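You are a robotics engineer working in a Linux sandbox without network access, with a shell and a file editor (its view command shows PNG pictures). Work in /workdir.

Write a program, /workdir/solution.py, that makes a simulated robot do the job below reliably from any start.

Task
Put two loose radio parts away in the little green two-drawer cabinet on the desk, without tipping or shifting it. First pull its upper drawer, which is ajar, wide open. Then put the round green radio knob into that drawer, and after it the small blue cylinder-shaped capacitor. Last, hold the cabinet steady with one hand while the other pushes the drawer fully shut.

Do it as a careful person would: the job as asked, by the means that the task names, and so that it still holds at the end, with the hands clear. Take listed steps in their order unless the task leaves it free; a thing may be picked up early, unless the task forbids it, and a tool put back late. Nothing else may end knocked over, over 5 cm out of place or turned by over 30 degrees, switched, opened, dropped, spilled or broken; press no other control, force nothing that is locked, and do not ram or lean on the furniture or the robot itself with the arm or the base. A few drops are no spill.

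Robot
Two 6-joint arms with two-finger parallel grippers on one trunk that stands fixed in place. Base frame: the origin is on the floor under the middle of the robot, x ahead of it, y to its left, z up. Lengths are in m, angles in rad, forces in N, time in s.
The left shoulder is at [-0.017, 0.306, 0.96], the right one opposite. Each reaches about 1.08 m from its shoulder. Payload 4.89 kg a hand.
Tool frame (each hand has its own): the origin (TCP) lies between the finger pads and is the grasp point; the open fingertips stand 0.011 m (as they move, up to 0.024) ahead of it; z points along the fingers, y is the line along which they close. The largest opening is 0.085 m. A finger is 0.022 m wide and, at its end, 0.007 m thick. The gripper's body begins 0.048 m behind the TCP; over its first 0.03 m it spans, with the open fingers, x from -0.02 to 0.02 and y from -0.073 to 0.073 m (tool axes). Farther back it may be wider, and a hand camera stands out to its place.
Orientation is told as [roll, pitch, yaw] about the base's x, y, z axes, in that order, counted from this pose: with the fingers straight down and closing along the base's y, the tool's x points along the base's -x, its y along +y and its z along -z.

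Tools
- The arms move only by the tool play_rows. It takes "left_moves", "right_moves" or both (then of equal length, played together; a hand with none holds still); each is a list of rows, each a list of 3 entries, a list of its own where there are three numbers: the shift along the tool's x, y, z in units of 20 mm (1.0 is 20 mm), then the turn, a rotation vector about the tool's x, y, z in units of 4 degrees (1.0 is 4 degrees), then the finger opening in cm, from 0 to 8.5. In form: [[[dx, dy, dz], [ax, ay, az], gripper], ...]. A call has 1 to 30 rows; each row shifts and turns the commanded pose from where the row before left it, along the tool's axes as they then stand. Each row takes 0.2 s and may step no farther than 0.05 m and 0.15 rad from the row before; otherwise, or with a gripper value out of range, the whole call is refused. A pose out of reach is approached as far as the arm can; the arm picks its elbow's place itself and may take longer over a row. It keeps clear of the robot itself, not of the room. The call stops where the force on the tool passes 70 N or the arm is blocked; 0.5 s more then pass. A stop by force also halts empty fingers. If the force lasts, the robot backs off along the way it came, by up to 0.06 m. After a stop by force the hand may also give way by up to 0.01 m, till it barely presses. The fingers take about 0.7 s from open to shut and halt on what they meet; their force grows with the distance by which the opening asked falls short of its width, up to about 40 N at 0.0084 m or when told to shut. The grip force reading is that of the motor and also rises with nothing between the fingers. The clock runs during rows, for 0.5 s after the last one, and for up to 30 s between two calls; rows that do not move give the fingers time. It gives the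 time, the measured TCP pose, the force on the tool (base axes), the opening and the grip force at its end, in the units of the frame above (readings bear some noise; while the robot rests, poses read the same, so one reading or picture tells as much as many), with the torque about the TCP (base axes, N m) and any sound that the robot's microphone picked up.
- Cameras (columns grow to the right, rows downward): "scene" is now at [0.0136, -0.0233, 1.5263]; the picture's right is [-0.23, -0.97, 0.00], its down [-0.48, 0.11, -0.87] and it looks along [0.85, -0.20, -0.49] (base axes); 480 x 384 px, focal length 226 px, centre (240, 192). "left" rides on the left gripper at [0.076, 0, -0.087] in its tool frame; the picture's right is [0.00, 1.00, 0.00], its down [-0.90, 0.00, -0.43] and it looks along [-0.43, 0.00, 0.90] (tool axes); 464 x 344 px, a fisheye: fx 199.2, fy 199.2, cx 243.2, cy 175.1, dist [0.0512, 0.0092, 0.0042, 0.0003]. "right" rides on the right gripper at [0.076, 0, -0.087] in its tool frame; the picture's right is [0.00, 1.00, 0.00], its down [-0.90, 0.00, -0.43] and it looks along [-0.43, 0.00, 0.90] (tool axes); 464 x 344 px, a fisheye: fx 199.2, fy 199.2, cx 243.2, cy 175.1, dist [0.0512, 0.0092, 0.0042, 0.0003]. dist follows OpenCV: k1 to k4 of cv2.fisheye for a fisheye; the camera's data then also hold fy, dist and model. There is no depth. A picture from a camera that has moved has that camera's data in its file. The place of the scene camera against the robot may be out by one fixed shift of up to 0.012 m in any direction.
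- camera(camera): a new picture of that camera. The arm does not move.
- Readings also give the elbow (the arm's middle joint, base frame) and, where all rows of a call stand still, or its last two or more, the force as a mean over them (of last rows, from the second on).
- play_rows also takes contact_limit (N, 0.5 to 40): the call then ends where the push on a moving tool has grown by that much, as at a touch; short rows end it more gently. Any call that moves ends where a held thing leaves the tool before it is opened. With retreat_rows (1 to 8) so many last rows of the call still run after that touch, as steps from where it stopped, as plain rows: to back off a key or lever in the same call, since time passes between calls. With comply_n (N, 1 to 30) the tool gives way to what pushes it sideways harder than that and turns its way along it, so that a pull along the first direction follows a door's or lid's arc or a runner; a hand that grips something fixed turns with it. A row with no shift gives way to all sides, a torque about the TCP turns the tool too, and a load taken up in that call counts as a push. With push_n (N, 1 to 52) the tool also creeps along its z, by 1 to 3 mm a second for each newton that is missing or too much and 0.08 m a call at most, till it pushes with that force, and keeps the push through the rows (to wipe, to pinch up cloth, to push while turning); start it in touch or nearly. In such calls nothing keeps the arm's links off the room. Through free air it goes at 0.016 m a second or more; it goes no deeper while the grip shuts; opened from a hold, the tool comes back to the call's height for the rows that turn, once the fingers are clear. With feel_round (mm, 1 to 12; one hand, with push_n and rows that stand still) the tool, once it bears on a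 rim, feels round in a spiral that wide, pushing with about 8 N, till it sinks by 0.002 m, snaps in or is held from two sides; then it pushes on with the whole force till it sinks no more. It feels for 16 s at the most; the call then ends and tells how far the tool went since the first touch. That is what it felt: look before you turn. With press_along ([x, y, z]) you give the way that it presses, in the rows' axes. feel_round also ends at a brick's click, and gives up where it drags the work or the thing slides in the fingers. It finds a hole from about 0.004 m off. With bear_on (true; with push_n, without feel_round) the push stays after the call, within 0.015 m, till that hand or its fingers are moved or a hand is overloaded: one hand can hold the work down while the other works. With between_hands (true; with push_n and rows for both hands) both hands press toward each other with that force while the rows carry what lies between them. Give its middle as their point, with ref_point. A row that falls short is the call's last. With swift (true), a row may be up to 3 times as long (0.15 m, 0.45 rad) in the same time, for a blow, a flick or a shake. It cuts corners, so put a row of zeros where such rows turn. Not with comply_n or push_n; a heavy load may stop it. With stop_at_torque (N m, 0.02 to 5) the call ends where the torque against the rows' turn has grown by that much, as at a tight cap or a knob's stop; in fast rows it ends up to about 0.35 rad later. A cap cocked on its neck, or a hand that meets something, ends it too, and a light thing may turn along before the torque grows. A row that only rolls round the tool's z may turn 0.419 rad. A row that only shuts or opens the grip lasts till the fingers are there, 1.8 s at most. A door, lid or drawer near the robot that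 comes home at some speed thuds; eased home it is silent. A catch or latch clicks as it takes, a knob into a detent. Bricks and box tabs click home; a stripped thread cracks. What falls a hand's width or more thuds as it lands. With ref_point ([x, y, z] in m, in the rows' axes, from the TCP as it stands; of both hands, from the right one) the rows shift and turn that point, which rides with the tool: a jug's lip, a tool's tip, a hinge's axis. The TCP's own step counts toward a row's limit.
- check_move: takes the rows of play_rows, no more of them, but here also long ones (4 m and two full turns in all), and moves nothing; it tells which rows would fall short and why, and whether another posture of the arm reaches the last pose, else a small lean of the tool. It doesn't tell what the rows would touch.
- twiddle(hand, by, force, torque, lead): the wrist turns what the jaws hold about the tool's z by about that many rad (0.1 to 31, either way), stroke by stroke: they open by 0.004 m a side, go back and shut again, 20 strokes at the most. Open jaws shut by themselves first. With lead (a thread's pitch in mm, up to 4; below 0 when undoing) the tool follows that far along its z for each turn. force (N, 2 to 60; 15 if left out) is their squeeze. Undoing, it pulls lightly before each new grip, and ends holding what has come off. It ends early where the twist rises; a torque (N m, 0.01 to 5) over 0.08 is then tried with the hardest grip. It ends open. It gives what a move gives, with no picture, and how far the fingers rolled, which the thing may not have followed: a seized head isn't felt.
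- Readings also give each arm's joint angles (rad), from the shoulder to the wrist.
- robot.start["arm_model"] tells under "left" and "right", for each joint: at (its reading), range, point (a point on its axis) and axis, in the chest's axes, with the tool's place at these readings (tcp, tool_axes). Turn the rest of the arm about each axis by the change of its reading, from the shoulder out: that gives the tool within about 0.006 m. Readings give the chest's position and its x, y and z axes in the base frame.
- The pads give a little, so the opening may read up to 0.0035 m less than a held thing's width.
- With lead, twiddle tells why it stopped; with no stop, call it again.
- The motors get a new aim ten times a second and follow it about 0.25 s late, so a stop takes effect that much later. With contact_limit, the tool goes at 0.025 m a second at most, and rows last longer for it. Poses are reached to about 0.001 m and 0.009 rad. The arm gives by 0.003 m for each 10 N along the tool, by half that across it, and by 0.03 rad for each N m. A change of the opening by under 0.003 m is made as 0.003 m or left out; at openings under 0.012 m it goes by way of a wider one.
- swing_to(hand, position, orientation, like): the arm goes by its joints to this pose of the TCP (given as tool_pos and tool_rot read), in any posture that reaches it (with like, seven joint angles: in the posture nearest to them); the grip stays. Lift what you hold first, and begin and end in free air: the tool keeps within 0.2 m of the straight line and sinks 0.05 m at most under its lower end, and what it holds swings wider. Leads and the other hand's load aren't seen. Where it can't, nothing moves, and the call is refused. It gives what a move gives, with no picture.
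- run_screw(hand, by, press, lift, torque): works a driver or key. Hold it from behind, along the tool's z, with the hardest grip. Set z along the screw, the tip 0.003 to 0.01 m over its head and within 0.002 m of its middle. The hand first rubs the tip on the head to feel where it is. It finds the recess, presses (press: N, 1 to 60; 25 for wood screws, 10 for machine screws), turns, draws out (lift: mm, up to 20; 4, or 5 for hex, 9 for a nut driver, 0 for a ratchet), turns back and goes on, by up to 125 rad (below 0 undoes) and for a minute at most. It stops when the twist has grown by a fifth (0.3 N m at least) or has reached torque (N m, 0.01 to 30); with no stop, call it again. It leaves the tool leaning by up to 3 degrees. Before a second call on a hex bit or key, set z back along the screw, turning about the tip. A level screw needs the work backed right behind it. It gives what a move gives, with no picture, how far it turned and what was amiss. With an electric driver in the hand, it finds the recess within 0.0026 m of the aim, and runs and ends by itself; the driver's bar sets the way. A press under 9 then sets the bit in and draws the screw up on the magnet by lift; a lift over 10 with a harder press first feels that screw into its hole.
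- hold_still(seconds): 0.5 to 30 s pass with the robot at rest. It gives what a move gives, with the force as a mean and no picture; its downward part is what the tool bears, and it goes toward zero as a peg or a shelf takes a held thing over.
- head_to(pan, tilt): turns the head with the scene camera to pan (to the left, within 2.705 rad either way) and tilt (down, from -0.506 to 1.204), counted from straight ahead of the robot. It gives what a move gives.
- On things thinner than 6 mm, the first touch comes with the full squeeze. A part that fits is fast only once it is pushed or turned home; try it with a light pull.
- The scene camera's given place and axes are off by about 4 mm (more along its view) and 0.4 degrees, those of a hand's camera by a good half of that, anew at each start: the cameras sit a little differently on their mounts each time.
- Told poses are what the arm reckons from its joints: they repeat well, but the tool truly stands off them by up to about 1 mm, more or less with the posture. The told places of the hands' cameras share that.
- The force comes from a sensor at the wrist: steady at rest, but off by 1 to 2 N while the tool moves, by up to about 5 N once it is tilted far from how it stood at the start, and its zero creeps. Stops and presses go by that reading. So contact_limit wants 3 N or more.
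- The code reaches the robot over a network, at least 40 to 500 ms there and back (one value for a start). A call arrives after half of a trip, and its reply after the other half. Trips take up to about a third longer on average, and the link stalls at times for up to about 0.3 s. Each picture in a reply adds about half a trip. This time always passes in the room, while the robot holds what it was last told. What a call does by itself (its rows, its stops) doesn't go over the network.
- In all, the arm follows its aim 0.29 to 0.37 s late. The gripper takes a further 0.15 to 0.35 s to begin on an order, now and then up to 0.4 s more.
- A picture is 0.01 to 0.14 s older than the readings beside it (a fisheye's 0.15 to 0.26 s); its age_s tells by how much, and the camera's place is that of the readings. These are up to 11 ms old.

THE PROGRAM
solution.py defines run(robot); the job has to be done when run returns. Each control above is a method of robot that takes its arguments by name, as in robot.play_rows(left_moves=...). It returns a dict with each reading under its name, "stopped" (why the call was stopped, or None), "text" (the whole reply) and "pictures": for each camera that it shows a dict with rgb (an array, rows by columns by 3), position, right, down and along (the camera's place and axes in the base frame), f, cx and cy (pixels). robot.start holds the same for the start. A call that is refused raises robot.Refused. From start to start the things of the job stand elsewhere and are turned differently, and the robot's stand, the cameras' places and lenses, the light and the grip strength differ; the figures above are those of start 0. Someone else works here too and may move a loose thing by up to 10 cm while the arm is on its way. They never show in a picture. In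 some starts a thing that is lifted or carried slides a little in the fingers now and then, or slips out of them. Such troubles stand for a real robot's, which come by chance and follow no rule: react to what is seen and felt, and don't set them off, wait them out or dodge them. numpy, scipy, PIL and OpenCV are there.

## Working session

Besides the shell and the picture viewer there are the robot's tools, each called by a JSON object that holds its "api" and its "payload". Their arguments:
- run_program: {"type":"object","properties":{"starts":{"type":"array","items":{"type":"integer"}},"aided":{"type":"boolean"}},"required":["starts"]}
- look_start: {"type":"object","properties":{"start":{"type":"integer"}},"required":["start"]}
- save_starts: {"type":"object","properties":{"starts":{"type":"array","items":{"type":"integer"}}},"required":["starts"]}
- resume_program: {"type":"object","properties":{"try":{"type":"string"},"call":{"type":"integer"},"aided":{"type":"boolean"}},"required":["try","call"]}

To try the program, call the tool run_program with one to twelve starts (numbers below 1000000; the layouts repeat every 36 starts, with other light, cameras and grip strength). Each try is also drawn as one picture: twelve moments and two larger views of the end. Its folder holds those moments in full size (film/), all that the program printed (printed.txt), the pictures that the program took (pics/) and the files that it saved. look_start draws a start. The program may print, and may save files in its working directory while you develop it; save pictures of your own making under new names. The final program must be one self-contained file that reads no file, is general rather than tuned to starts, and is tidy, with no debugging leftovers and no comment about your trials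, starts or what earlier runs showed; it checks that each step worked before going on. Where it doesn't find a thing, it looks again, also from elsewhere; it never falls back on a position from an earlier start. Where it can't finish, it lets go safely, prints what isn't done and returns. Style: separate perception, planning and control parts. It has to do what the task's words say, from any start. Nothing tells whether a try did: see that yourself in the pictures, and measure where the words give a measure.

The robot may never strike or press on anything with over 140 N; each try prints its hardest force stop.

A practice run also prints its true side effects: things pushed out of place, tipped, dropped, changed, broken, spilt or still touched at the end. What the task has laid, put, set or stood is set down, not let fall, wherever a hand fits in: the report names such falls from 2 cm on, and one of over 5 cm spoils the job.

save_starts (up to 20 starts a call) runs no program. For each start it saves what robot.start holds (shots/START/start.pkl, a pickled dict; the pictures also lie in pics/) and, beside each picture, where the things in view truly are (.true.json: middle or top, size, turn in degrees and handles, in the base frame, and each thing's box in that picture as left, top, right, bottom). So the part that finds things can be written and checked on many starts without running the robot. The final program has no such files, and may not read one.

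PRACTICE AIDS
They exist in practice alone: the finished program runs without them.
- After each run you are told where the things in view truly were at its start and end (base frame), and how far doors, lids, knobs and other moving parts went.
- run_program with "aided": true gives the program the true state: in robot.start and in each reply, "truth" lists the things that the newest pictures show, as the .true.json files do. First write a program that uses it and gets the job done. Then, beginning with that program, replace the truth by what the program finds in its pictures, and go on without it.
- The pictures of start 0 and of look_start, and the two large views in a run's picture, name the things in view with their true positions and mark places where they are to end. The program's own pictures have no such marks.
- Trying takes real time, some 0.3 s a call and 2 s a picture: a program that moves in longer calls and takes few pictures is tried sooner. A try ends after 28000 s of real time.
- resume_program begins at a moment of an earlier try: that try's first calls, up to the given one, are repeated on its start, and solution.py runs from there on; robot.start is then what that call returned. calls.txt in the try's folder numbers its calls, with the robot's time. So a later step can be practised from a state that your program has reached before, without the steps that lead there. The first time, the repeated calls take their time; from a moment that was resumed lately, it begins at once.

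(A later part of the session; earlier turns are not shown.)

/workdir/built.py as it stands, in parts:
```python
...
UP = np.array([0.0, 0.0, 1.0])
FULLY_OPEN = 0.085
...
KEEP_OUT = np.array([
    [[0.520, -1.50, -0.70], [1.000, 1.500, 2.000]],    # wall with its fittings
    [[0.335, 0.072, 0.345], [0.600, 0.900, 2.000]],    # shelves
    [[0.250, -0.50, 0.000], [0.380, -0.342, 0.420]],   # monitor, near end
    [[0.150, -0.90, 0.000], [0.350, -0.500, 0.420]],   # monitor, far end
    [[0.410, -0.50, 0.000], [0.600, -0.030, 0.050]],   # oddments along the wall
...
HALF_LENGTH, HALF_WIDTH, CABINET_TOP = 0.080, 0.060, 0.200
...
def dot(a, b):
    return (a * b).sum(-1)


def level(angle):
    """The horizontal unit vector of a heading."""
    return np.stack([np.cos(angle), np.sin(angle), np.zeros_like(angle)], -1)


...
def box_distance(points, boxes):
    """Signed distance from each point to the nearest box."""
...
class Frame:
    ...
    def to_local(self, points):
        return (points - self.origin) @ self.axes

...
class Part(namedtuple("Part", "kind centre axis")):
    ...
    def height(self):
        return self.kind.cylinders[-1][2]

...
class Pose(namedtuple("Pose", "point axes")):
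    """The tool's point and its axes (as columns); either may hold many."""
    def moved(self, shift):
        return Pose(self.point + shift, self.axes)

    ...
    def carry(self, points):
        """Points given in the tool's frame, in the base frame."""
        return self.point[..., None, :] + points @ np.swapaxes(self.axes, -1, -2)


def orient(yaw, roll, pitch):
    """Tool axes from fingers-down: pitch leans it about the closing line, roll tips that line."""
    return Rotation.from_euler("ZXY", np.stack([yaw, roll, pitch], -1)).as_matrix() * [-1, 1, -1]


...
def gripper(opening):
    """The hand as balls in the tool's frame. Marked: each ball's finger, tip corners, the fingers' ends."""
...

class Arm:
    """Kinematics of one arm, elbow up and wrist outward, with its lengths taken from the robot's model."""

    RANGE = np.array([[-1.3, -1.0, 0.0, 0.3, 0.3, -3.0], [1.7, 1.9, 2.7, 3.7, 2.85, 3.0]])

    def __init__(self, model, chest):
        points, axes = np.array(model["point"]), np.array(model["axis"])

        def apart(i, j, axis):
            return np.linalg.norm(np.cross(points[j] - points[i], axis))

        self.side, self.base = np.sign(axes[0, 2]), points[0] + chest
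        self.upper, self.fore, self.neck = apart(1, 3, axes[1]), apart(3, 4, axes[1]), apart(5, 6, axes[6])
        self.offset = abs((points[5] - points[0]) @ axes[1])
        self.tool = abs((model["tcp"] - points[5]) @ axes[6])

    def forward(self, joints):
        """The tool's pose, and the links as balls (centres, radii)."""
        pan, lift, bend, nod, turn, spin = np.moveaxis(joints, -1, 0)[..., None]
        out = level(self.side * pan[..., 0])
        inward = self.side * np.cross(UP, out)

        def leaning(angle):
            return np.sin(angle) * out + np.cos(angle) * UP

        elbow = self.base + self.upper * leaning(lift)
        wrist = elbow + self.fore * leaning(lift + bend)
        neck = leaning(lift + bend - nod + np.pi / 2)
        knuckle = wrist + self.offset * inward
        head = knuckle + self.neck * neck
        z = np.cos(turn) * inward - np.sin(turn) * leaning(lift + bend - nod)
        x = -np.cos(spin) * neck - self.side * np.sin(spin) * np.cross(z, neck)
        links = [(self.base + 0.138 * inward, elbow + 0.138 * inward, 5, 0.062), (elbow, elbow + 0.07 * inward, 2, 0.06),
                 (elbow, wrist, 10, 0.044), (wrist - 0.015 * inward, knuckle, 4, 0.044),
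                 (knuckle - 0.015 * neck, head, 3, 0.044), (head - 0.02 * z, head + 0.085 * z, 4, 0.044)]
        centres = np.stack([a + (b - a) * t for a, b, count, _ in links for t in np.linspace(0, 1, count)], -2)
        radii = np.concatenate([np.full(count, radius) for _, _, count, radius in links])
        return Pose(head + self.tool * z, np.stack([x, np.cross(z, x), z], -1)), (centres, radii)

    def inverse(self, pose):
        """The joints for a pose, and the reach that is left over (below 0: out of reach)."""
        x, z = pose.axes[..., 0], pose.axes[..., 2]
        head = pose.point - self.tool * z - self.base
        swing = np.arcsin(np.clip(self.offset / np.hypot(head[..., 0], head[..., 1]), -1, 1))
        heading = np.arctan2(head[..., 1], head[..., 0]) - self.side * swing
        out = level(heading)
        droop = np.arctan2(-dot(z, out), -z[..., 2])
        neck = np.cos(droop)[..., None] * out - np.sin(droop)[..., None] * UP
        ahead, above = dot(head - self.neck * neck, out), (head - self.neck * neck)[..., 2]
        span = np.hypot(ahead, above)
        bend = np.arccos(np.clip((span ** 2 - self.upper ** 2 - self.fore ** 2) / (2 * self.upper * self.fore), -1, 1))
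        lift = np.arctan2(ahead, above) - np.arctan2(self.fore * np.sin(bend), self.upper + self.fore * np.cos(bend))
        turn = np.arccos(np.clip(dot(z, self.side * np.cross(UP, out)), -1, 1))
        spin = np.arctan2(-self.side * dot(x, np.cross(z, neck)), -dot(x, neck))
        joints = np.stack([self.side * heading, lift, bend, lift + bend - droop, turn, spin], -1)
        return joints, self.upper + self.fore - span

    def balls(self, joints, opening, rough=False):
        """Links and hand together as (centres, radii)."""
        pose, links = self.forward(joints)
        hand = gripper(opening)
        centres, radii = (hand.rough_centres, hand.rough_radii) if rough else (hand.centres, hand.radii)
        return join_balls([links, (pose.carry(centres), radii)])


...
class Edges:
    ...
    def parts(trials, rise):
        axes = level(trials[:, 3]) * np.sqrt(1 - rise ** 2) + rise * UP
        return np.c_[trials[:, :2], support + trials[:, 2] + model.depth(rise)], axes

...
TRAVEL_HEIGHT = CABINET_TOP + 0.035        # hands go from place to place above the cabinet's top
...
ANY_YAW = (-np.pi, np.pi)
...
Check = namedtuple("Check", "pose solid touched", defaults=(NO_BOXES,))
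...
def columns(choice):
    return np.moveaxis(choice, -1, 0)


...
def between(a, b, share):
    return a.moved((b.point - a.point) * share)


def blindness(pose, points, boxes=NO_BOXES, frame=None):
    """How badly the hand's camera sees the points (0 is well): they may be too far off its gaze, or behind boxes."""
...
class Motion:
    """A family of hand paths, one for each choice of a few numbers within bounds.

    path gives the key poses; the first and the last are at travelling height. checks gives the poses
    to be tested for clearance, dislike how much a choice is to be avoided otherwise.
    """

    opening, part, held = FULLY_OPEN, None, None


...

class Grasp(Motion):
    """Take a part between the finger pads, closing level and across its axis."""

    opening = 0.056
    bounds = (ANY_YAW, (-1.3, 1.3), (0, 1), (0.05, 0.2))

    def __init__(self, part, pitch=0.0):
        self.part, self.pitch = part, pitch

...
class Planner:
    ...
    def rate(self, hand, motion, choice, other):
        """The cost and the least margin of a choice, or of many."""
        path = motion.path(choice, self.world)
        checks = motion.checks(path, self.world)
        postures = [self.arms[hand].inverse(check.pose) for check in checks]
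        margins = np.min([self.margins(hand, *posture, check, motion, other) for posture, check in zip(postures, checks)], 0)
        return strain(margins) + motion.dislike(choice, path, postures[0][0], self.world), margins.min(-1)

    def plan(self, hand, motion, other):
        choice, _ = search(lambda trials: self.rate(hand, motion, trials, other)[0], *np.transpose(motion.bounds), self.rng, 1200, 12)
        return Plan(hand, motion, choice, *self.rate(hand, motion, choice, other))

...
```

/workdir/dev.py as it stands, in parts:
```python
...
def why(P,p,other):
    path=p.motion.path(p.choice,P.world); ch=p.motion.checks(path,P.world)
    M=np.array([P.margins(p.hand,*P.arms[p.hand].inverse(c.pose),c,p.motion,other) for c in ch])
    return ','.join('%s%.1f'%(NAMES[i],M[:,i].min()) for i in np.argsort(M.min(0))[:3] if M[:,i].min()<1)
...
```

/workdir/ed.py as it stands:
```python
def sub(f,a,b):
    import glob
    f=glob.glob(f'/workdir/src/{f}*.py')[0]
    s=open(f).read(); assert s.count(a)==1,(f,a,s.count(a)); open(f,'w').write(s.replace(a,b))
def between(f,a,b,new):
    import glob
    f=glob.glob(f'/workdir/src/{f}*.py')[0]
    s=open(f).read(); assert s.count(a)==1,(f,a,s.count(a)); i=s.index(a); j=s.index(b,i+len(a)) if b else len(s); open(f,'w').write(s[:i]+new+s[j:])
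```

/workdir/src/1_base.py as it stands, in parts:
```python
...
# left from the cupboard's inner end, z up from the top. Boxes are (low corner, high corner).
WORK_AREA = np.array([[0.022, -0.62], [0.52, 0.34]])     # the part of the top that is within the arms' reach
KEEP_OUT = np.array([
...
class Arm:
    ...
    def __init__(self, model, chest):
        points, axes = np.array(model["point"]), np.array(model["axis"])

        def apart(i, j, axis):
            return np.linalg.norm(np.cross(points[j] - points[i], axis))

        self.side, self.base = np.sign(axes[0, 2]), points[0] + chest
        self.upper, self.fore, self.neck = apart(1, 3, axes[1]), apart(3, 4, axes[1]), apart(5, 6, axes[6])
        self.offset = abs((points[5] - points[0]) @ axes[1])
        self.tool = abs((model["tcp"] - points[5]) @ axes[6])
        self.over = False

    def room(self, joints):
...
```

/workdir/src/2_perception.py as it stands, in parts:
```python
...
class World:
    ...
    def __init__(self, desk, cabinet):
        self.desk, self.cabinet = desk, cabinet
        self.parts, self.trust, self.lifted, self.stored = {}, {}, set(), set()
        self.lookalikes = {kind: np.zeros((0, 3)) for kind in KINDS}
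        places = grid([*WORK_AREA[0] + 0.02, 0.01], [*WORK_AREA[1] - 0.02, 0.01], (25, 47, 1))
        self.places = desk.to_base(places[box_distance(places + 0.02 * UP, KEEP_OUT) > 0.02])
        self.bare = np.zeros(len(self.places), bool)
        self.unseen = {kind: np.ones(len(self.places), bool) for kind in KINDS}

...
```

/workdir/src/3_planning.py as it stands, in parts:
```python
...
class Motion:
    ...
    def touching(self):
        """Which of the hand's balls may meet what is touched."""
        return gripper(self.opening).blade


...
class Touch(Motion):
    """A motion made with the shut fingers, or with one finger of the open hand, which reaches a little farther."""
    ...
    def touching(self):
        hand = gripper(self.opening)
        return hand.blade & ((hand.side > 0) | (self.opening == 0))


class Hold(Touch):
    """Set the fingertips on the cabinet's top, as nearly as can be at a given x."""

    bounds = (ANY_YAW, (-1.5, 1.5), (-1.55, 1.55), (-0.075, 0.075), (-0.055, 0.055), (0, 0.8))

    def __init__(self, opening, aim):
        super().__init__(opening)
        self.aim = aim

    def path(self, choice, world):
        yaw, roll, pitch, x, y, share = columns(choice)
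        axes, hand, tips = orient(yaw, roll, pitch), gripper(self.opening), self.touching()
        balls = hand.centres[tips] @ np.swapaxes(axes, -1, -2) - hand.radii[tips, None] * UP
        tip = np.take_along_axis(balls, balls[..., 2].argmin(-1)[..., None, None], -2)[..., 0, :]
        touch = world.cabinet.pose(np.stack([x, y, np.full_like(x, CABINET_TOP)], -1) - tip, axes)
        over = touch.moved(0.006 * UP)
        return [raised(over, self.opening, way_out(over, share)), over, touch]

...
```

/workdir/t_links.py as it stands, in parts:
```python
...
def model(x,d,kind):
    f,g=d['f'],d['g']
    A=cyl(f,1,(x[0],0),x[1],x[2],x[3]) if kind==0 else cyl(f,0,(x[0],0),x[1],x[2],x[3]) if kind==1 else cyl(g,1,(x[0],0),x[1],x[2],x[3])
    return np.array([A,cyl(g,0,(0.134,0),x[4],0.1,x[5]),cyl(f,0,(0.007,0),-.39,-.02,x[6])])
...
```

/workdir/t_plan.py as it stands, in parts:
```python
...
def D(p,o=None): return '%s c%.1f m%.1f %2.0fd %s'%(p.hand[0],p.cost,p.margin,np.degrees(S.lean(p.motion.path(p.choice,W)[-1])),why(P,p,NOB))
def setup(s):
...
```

```bash
cd /workdir; python - <<'E'
from ed import *
between(1,'class Arm:','    def __init__(self, model, chest)','''class Arm:
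    """Kinematics of one arm, with its lengths taken from the robot's model.

    As a rule its elbow is up and its forearm lies on the outer side of the hand. Turned over, the shoulder
    faces backward and the arm reaches over its own head, which brings the forearm to the inner side.
    """

    # For either posture: each joint's lowest and highest angle, and how far it should stay inside of them.
    RANGE = np.array([[-1.3, -1.0, 0.0, 0.3, 0.3, -3.0], [1.7, 1.9, 2.7, 3.7, 2.85, 3.0], [0.15] * 6])
    RANGE_OVER = np.array([[-2.96, -1.658, 0.0, 2.4, 0.3, -3.0], [-1.9, -0.7, 2.7, 4.72, 2.85, 3.0], [0.05, 0.025] + [0.15] * 4])
    # The joints on the way from the one posture to the other.
    TURNING_OVER = np.array([[*joints, np.pi / 2, 0.0] for joints in (
        (-0.5, -0.2, 1.3, 1.3), (-1.6, -0.2, 1.0, 1.4), (-2.7, -0.25, 0.9, 2.0), (-2.7, -0.7, 0.9, 3.0), (-2.7, -1.2, 0.9, 4.0))])

''')
between(1,'''        self.over = False
''','    def forward(self','''
    @staticmethod
    def is_over(joints):
        return joints[..., 0] < -1.6

    def room(self, joints):
        """How far the joints, but for the elbow, are from their limits, as a share of what is wanted."""
        usual, over = (np.delete(np.minimum(joints - low, high - joints) / wanted, 2, -1).min(-1)
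                       for low, high, wanted in (self.RANGE, self.RANGE_OVER))
        return np.where(self.is_over(joints), over, usual)

''')
between(1,'    def inverse(self, pose):','    def balls(self','''    def inverse(self, pose, over=False):
        """The joints for a pose, and the reach that is left over (below 0: out of reach)."""
        x, z = pose.axes[..., 0], pose.axes[..., 2]
        head = pose.point - self.tool * z - self.base
        swing = np.arcsin(np.clip(self.offset / np.hypot(head[..., 0], head[..., 1]), -1, 1))
        heading = np.arctan2(head[..., 1], head[..., 0]) - self.side * (np.pi - swing if over else swing)
        out = level(heading)
        droop = np.arctan2(-dot(z, out), -z[..., 2]) - 2 * np.pi * over
        neck = np.cos(droop)[..., None] * out - np.sin(droop)[..., None] * UP
        ahead, above = dot(head - self.neck * neck, out), (head - self.neck * neck)[..., 2]
        span = np.hypot(ahead, above)
        bend = np.arccos(np.clip((span ** 2 - self.upper ** 2 - self.fore ** 2) / (2 * self.upper * self.fore), -1, 1))
        lift = np.arctan2(ahead, above) - np.arctan2(self.fore * np.sin(bend), self.upper + self.fore * np.cos(bend))
        turn = np.arccos(np.clip(dot(z, self.side * np.cross(UP, out)), -1, 1))
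        spin = np.arctan2(-self.side * dot(x, np.cross(z, neck)), -dot(x, neck))
        joints = np.stack([self.side * heading, lift, bend, lift + bend - droop, turn, spin], -1)
        return joints, self.upper + self.fore - span

    def hoist(self, joints, spot, height):
        """The tool's pose once the shoulder alone has brought a spot of the tool to a height."""
        offset = self.forward(joints)[0].carry(spot[..., None, :])[..., 0, :] - self.base
        ahead, above = dot(offset, level(self.side * joints[..., 0])), offset[..., 2]
        lift = np.sign(ahead) * np.arccos(np.clip((height - self.base[2]) / np.hypot(ahead, above), -1, 1))
        return self.forward(joints + (lift - np.arctan2(ahead, above))[..., None] * np.eye(6)[1])[0]

''')
sub(1,'[[0.022, -0.62], [0.52, 0.34]]','[[0.022, -0.62], [0.56, 0.34]]')
sub(2,'(25, 47, 1))','(27, 47, 1))')
sub(3,'opening, part, held = FULLY_OPEN, None, None','opening, part, held, over = FULLY_OPEN, None, None, False')
sub(3,'''        return hand.blade & ((hand.side > 0) | (self.opening == 0))
''','''        return hand.blade & ((hand.side > 0) | (self.opening == 0))

    def tip(self, axes):
        """The lowest spot of those fingers, in the tool's frame, when the tool has these axes."""
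        hand, tips, down = gripper(self.opening), self.touching(), -axes[..., 2, :]
        lowest_ball = (down @ hand.centres[tips].T + hand.radii[tips]).argmax(-1)
        return hand.centres[tips][lowest_ball] + hand.radii[tips][lowest_ball, None] * down

    def resting_on(self, place, axes):
        """The pose with that spot at a place."""
        return Pose(place - (axes @ self.tip(axes)[..., None])[..., 0], axes)
''')
between(3,'''        axes, hand, tips = orient(yaw, roll, pitch), gripper(self.opening), self.touching()
        balls = hand.centres[tips] @ np.swapaxes(axes, -1, -2) - hand''','''        over = touch.moved(0.006''','''        touch = world.cabinet.pose(*self.resting_on(np.stack([x, y, np.full_like(x, CABINET_TOP)], -1), orient(yaw, roll, pitch)))
''')
sub(3,'class Grasp(Motion):','''class Drag(Touch):
    """Set a fingertip on a part and draw it nearer. The arm is at full stretch, so the path is laid out in its joints."""

    STAGES = (0.25, 0.5, 0.75, 1.0)

    def __init__(self, opening, part, arm, over):
        super().__init__(opening)
        self.part, self.arm, self.over = part, arm, over
        self.heading = np.arctan2(*(part.centre - arm.base)[1::-1])
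        self.bounds = ((-1.2, 1.2), (0.0, 1.5), ANY_YAW, (0, 0.006), (0, 4), (-0.15, 0.15), (0, 0.9), (-0.9, 0.9))

    def path(self, choice, world):
        aside, slant, spin, short, folding, *changes = columns(choice)
        axes = Rotation.from_euler("ZYZ", np.stack([self.heading + aside, -slant, spin], -1)).as_matrix() * [-1, 1, -1]
        top, tip = 2 * self.part.centre[2] - self.part.foot, self.tip(axes)
        touch = self.resting_on(self.part.centre * [1, 1, 0] + top * UP - short[..., None] * level(self.heading), axes)
        joints, change = self.arm.inverse(touch, self.over)[0], np.stack(changes, -1) @ np.eye(6)[[0, 2, 3]]

        def pose(stage, rise):
            return self.arm.hoist(joints + stage * change + rise * folding[..., None] * np.eye(6)[2], tip, top + rise)

        rises = (0.016, 0.05, 0.13, TRAVEL_HEIGHT)
        return [*(pose(0, rise) for rise in rises[::-1]), touch, *(pose(stage, 0) for stage in self.STAGES),
                *(pose(1, rise) for rise in rises)]

    def checks(self, path, world):
        return [Check(pose, world.cabinet.boxes) for pose in path]

    def trail(self, path):
        """The places that the part goes through."""
        tips = np.array([pose.carry(self.tip(path[4].axes)[..., None, :])[..., 0, :] for pose in path[4:9]])
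        return self.part.centre + tips[1:] - tips[0]

    def dislike(self, choice, path, joints, world):
        trail = self.trail(path)
        room = np.minimum(box_distance(world.desk.to_local(trail), KEEP_OUT),
                          box_distance(world.cabinet.to_local(trail), world.cabinet.body))
        far = np.linalg.norm(trail[-1] - self.arm.base, axis=-1)
        return (2000 * np.maximum(self.part.bulk + 0.005 - room, 0).sum(0) + 60 * np.maximum(far - 0.88, 0)
                + 40 * np.maximum(0.09 - room[-1], 0) + 1e5 * choice[..., 3] ** 2 + 20 * self.opening + 3 * self.over
                + blindness(path[2], self.part.centre[None]))


class Grasp(Motion):''')
sub(3,'self.arms[hand].inverse(check.pose) for','self.arms[hand].inverse(check.pose, motion.over) for')
E
sed -i 's/P.arms\[p.hand\].inverse(c.pose)/P.arms[p.hand].inverse(c.pose,p.motion.over)/' dev.py
cat > t_drag.py <<'E'
import t_plan as T,sys,numpy as np,time
S=T.S
from built import *
if __name__=='__main__':
  for s in map(int,sys.argv[1:]):
    W,P,rest=T.setup(s); a=P.arms['right']
    for over in (False,True):
        for o in Touch.OPENINGS:
            t=time.time(); p=P.plan('right',Drag(o,W.parts[S.KNOB],a,over),rest['left'])
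            pa=p.motion.path(p.choice,W); j=a.inverse(pa[4],over)[0]; e=p.motion.trail(pa)[-1]
            print(s,'over' if over else 'norm',p.motion.opening,T.D(p),p.choice.round(3),j.round(2),W.desk.to_local(e)[:2].round(2),'r%.2f'%np.linalg.norm(e-a.base),'%.0fs'%(time.time()-t),flush=True)
E
export OMP_NUM_THREADS=1 OPENBLAS_NUM_THREADS=1; (timeout 550 python t_drag.py 11 12 26 > /tmp/a.txt &  timeout 550 python t_drag.py 22 27 31 33 > /tmp/b.txt; wait); cat /tmp/a.txt /tmp/b.txt
```

```text
11 norm 0.0 r c79.7 m-2.1 33d cabL-2.1,furnH0.5 [ 0.504  0.784  1.199  0.006  3.658 -0.001  0.277 -0.888] [-0.06  1.53  0.28  2.44  1.07 -1.78] [0.31 0.03] r0.89 3s
11 norm 0.06 r c78.6 m-2.1 35d cabL-2.1,furnH0.3,deskH0.6 [ 0.66   0.763 -2.916  0.002  1.893 -0.038  0.324 -0.872] [-0.06  1.52  0.27  2.33  1.    2.18] [0.31 0.  ] r0.88 3s
11 over 0.0 r c68.2 m-1.3 52d furnH-1.3,reach0.3,deskH0.5 [0.023 1.306 3.141 0.006 0.    0.149 0.193 0.9  ] [-2.8  -1.64  0.07  3.41  1.43  0.04] [0.33 0.09] r0.92 21s
11 over 0.06 r c66.8 m-1.3 64d furnH-1.3,joint0.4,reach0.4 [0.01  1.364 2.513 0.006 1.587 0.124 0.144 0.898] [-2.77 -1.65  0.09  3.37  1.39  0.67] [0.33 0.06] r0.91 21s
12 norm 0.0 r c31.0 m-0.4 43d furnH-0.4,deskL0.3,cabL0.6 [-0.486  1.044  1.663  0.005  2.681  0.019  0.836 -0.146] [ 0.2   1.48  0.59  3.07  1.95 -1.43] [0.28 0.06] r0.86 20s
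12 norm 0.06 r c47.2 m-1.0 28d furnH-1.0,deskL0.6,cabL0.6 [-0.468  1.094  1.004  0.002  2.513  0.037  0.9   -0.674] [ 0.18  1.53  0.47  3.05  1.93 -0.81] [0.18 0.05] r0.77 20s
12 over 0.0 r c10.4 m0.6 46d reach0.6,furnH0.7,deskH0.8 [ 0.081  1.193 -0.929  0.005  0.047  0.002  0.216  0.897] [-2.76 -1.63  0.12  3.57  1.52 -2.19] [0.31 0.01] r0.88 19s
12 over 0.06 r c15.7 m0.1 57d furnH0.1,furnL0.7,joint0.7 [-0.066  1.277  1.294  0.002  1.463  0.043  0.097  0.9  ] [-2.71 -1.64  0.14  3.52  1.33  1.92] [0.29 0.03] r0.86 21s
26 norm 0.0 r c0.2 m1.5 46d  [ 0.886  0.86   2.981  0.     0.114 -0.006  0.11  -0.9  ] [-0.09  1.46  0.39  2.26  0.79  2.27] [0.24 0.07] r0.88 3s
26 norm 0.06 r c1.9 m1.4 52d  [ 1.102  0.901  2.725  0.002  0.    -0.05   0.401 -0.545] [-0.09  1.49  0.28  1.96  0.68  2.23] [0.25 0.04] r0.88 3s
26 over 0.0 r c6.9 m0.5 55d reach0.5,joint1.0 [-0.303  1.196  2.686  0.002  0.984  0.138  0.141  0.833] [-2.65 -1.63  0.11  3.62  1.05  0.69] [0.24 0.1 ] r0.88 21s
26 over 0.06 r c8.1 m0.6 64d reach0.6,furnH0.9 [-0.37   1.271  1.012  0.002  1.727  0.15   0.121  0.81 ] [-2.65 -1.63  0.12  3.57  0.97  2.34] [0.23 0.1 ] r0.88 22s
22 norm 0.0 r c103.2 m-2.9 23d cabL-2.9,reach0.5,furnH0.7 [ 0.401  0.481 -1.577  0.005  2.65   0.053  0.007 -0.814] [-0.02  1.53  0.1   2.04  1.31  1.04] [0.3  0.05] r0.88 3s
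22 norm 0.06 r c96.2 m-2.5 23d cabL-2.5,reach0.3,furnH0.4 [ 0.664  0.475  3.122  0.006  1.172 -0.006  0.193 -0.694] [-0.02  1.54  0.08  1.94  1.22  2.37] [0.31 0.  ] r0.88 3s
22 over 0.0 r c18.6 m0.2 48d furnH0.2,reach0.4,furnL0.6 [-0.27   1.25   2.373  0.005  0.     0.098  0.053  0.895] [-2.73 -1.64  0.09  3.53  1.08  0.95] [0.31 0.01] r0.88 21s
22 over 0.06 r c19.1 m0.1 55d furnH0.1,reach0.5,furnL0.7 [-0.318  1.31   0.885  0.004  0.     0.15   0.181  0.9  ] [-2.73 -1.64  0.1   3.49  1.03  2.42] [0.3  0.05] r0.88 21s
27 norm 0.0 r c6.6 m0.4 53d furnH0.4,deskL0.7,cabL0.8 [-0.825  1.031  1.688  0.004  2.223  0.009  0.666  0.021] [ 0.24  1.46  0.6   2.9   2.27 -1.15] [0.31 0.02] r0.88 21s
27 norm 0.06 r c8.4 m0.5 40d cabL0.5,deskH0.6,furnL0.7 [ 0.453  0.157 -1.573  0.002  3.378  0.005  0.496 -0.637] [0.04 1.46 0.14 1.73 1.48 0.96] [0.17 0.03] r0.75 20s
27 over 0.0 r c7.2 m1.0 48d furnH1.0,furnL1.0 [0.003 1.009 0.611 0.004 0.417 0.124 0.125 0.627] [-2.75 -1.63  0.19  3.85  1.43  2.62] [0.29 0.09] r0.88 3s
27 over 0.06 r c5.7 m1.0 58d reach1.0 [-0.188  1.086  0.639  0.001  1.656  0.116  0.122  0.675] [-2.73 -1.63  0.19  3.79  1.23  2.69] [0.28 0.07] r0.87 11s
31 norm 0.0 r c21.5 m0.0 51d furnH0.0,deskL0.3,cabL0.4 [-0.848  1.078  1.733  0.006  2.326  0.043  0.698 -0.166] [ 0.25  1.52  0.5   2.89  2.32 -1.21] [0.3  0.04] r0.88 19s
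31 norm 0.06 r c27.2 m-0.2 53d furnH-0.2,cabL0.4,deskL0.5 [-0.898  1.131  0.885  0.006  2.729  0.039  0.739 -0.167] [ 0.24  1.57  0.38  2.85  2.38 -0.36] [0.3  0.04] r0.88 21s
31 over 0.0 r c5.4 m0.9 44d reach0.9,furnL0.9 [-0.074  1.058 -3.128  0.     0.272  0.111  0.028  0.692] [-2.75 -1.63  0.17  3.78  1.34  0.12] [0.28 0.07] r0.87 3s
31 over 0.06 r c6.6 m0.9 55d furnL0.9,reach1.0 [-0.115  1.138  1.74   0.001  1.73   0.119  0.056  0.779] [-2.73 -1.63  0.19  3.72  1.29  1.54] [0.26 0.06] r0.84 11s
33 norm 0.0 r c5.9 m0.4 19d furnL0.4,cabL0.8,cabH1.0 [ 0.737  0.23   1.705  0.002  0.579 -0.131  0.579  0.182] [-0.16  1.37  0.33  1.83  1.39 -2.62] [ 0.28 -0.23] r0.88 20s
33 norm 0.06 r c8.6 m0.6 70d cabL0.6,furnL0.7,deskL0.7 [ 0.85   1.181  1.974  0.     0.636 -0.107  0.366  0.053] [-0.34  1.33  0.89  2.92  0.52 -2.78] [ 0.29 -0.2 ] r0.90 20s
33 over 0.0 r c284.3 m-3.3 80d joint-3.3,cabH-2.7,cabL-2.0 [ 0.626  1.052  0.722  0.006  2.275 -0.022  0.126  0.155] [-3.1  -1.6   0.1   3.82  2.1   2.08] [ 0.35 -0.16] r0.95 3s
33 over 0.06 r c214.9 m-4.0 81d joint-4.0,cabL-1.7,cabH0.0 [ 0.579  1.136  0.825  0.005  2.071 -0.048  0.303  0.34 ] [-3.11 -1.61  0.12  3.74  2.09  2.05] [ 0.32 -0.18] r0.92 3s
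```

```bash
cd /workdir; python - <<'E'
from ed import *
sub(3,'(0, 0.006), (0, 4), (-0.15, 0.15), (0, 0.9), (-0.9, 0.9))','(0, 0.006), (0, 1), (-0.15, 0.15), (0, 0.9), (-1.0, 1.0))')
sub(3,'aside, slant, spin, short, folding, *changes','aside, slant, spin, short, lead, *changes')
between(3,'''            return self.arm.hoist(joints + stage''','''    def checks(self, path, world):
        return [Check(pose, world.cabinet.boxes) for pose in path]''','''            return self.arm.hoist(joints + stage * change, tip, top + rise)

        rises = (0.016, 0.05, 0.13, TRAVEL_HEIGHT)
        return [*(pose(lead[..., None] * rise / TRAVEL_HEIGHT, rise) for rise in rises[::-1]), touch,
                *(pose(stage, 0) for stage in self.STAGES), *(pose(1, rise) for rise in rises)]

''')
E
cat > t_drag.py <<'E'
import t_plan as T,sys,numpy as np,time
S=T.S
from built import *
def worst(p,W,P):
    a=P.arms['right']; h=gripper(p.motion.opening); o=[]
    for i,pose in enumerate(p.motion.path(p.choice,W)):
        B=W.desk.to_local(pose.carry(h.centres)); d=np.array([box_distance(B,KEEP_OUT[k:k+1])-h.radii for k in range(len(KEEP_OUT))])
        k,b=np.unravel_index(d.argmin(),d.shape); o.append((round(d.min()*1e3,1),i,int(k),h.centres[b].round(3)))
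    return min(o,key=lambda x:x[0])
if __name__=='__main__':
  for s in map(int,sys.argv[1:]):
    W,P,rest=T.setup(s); a=P.arms['right']
    for over in (True,):
        for o in Touch.OPENINGS:
            t=time.time(); p=P.plan('right',Drag(o,W.parts[S.KNOB],a,over),rest['left'])
            pa=p.motion.path(p.choice,W); j=a.inverse(pa[4],over)[0]; e=p.motion.trail(pa)[-1]
            print(s,'over' if over else 'norm',p.motion.opening,T.D(p),p.choice.round(3),j.round(2),W.desk.to_local(e)[:2].round(2),'r%.2f'%np.linalg.norm(e-a.base),'%.0fs'%(time.time()-t),worst(p,W,P),flush=True)
E
export OMP_NUM_THREADS=1 OPENBLAS_NUM_THREADS=1; (timeout 550 python t_drag.py 11 12 11 > /tmp/a.txt &  timeout 550 python t_drag.py 22 31 22 > /tmp/b.txt; wait); cat /tmp/a.txt /tmp/b.txt
```

```text
11 over 0.0 r c23.1 m0.2 50d reach0.2,furnH0.3,deskH0.4 [-0.108  1.325 -2.702  0.006  0.978  0.149  0.242  1.   ] [-2.76 -1.64  0.06  3.39  1.27 -0.36] [0.32 0.08] r0.90 20s (np.float64(5.2), 4, 6, array([-0.025,  0.043, -0.086]))
11 over 0.06 r c16.6 m0.3 49d reach0.3,furnH0.5,deskH0.5 [-0.028  1.395  2.149  0.002  0.974  0.027  0.061  0.999] [-2.78 -1.64  0.07  3.32  1.36  1.03] [ 0.32 -0.03] r0.88 20s (np.float64(7.5), 3, 6, array([ 0.008,  0.062, -0.079]))
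12 over 0.0 r c6.7 m0.5 42d reach0.5,joint0.9 [ 0.158  1.227 -2.522  0.     0.972 -0.008  0.213  0.996] [-2.78 -1.64  0.1   3.52  1.6  -0.63] [ 0.29 -0.  ] r0.86 22s (np.float64(16.4), 4, 9, array([ 0.008, -0.04 , -0.045]))
12 over 0.06 r c7.8 m0.6 51d reach0.6,furnH0.9 [0.025 1.275 0.859 0.    0.978 0.002 0.218 0.883] [-2.76 -1.63  0.12  3.5   1.46  2.32] [0.31 0.01] r0.88 21s (np.float64(13.3), 4, 9, array([-0.008,  0.055, -0.032]))
11 over 0.0 r c23.0 m0.3 46d furnH0.3,reach0.3,deskH0.5 [-0.073  1.318 -2.467  0.006  0.999  0.115  0.11   0.997] [-2.77 -1.64  0.06  3.4   1.31 -0.61] [0.31 0.04] r0.89 21s (np.float64(3.8), 4, 6, array([-0.035,  0.035, -0.086]))
11 over 0.06 r c16.8 m0.3 49d reach0.3,furnH0.5,deskH0.6 [-0.025  1.395  2.157  0.002  0.784  0.029  0.031  0.985] [-2.78 -1.64  0.07  3.33  1.36  1.02] [ 0.32 -0.03] r0.88 20s (np.float64(7.5), 4, 6, array([ 0.008,  0.062, -0.079]))
22 over 0.0 r c9.4 m0.4 48d reach0.4,furnL0.8,joint0.8 [-0.206  1.246 -2.471  0.001  1.     0.099  0.17   0.928] [-2.74 -1.64  0.09  3.53  1.15 -0.52] [0.31 0.01] r0.88 21s (np.float64(14.0), 4, 6, array([-0.008,  0.03 , -0.033]))
22 over 0.06 r c9.8 m0.5 50d reach0.5,furnH0.7,deskH0.9 [-0.216  1.326  2.114  0.     0.999  0.15   0.118  0.964] [-2.73 -1.64  0.1   3.45  1.12  1.15] [0.28 0.04] r0.86 20s (np.float64(10.5), 0, 2, array([ 0.008, -0.055, -0.032]))
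31 over 0.0 r c5.6 m0.8 47d reach0.8,furnL0.8 [-0.201  1.091  3.142  0.     0.986  0.105  0.08   0.691] [-2.7  -1.63  0.15  3.75  1.19  0.21] [0.3  0.06] r0.88 22s (np.float64(20.6), 4, 9, array([ 0.   , -0.055, -0.063]))
31 over 0.06 r c6.4 m0.8 54d reach0.8,furnL0.9 [-0.35   1.185  0.807  0.001  0.845  0.08   0.122  0.719] [-2.68 -1.63  0.15  3.69  1.02  2.59] [0.3  0.04] r0.88 21s (np.float64(27.2), 0, 2, array([-0.043, -0.025, -0.086]))
22 over 0.0 r c11.6 m0.4 47d furnH0.4,reach0.5,furnL0.7 [-0.199  1.233 -2.698  0.002  0.099  0.13   0.125  0.904] [-2.75 -1.64  0.1   3.54  1.17 -0.29] [0.3  0.04] r0.88 20s (np.float64(6.1), 0, 2, array([ 0.082,  0.   , -0.1  ]))
22 over 0.06 r c9.7 m0.5 51d reach0.5,furnH0.7,deskH0.9 [-0.223  1.325  2.112  0.001  1.     0.15   0.169  0.979] [-2.73 -1.64  0.1   3.45  1.11  1.15] [0.28 0.04] r0.86 21s (np.float64(11.0), 0, 2, array([ 0.008, -0.055, -0.032]))
```

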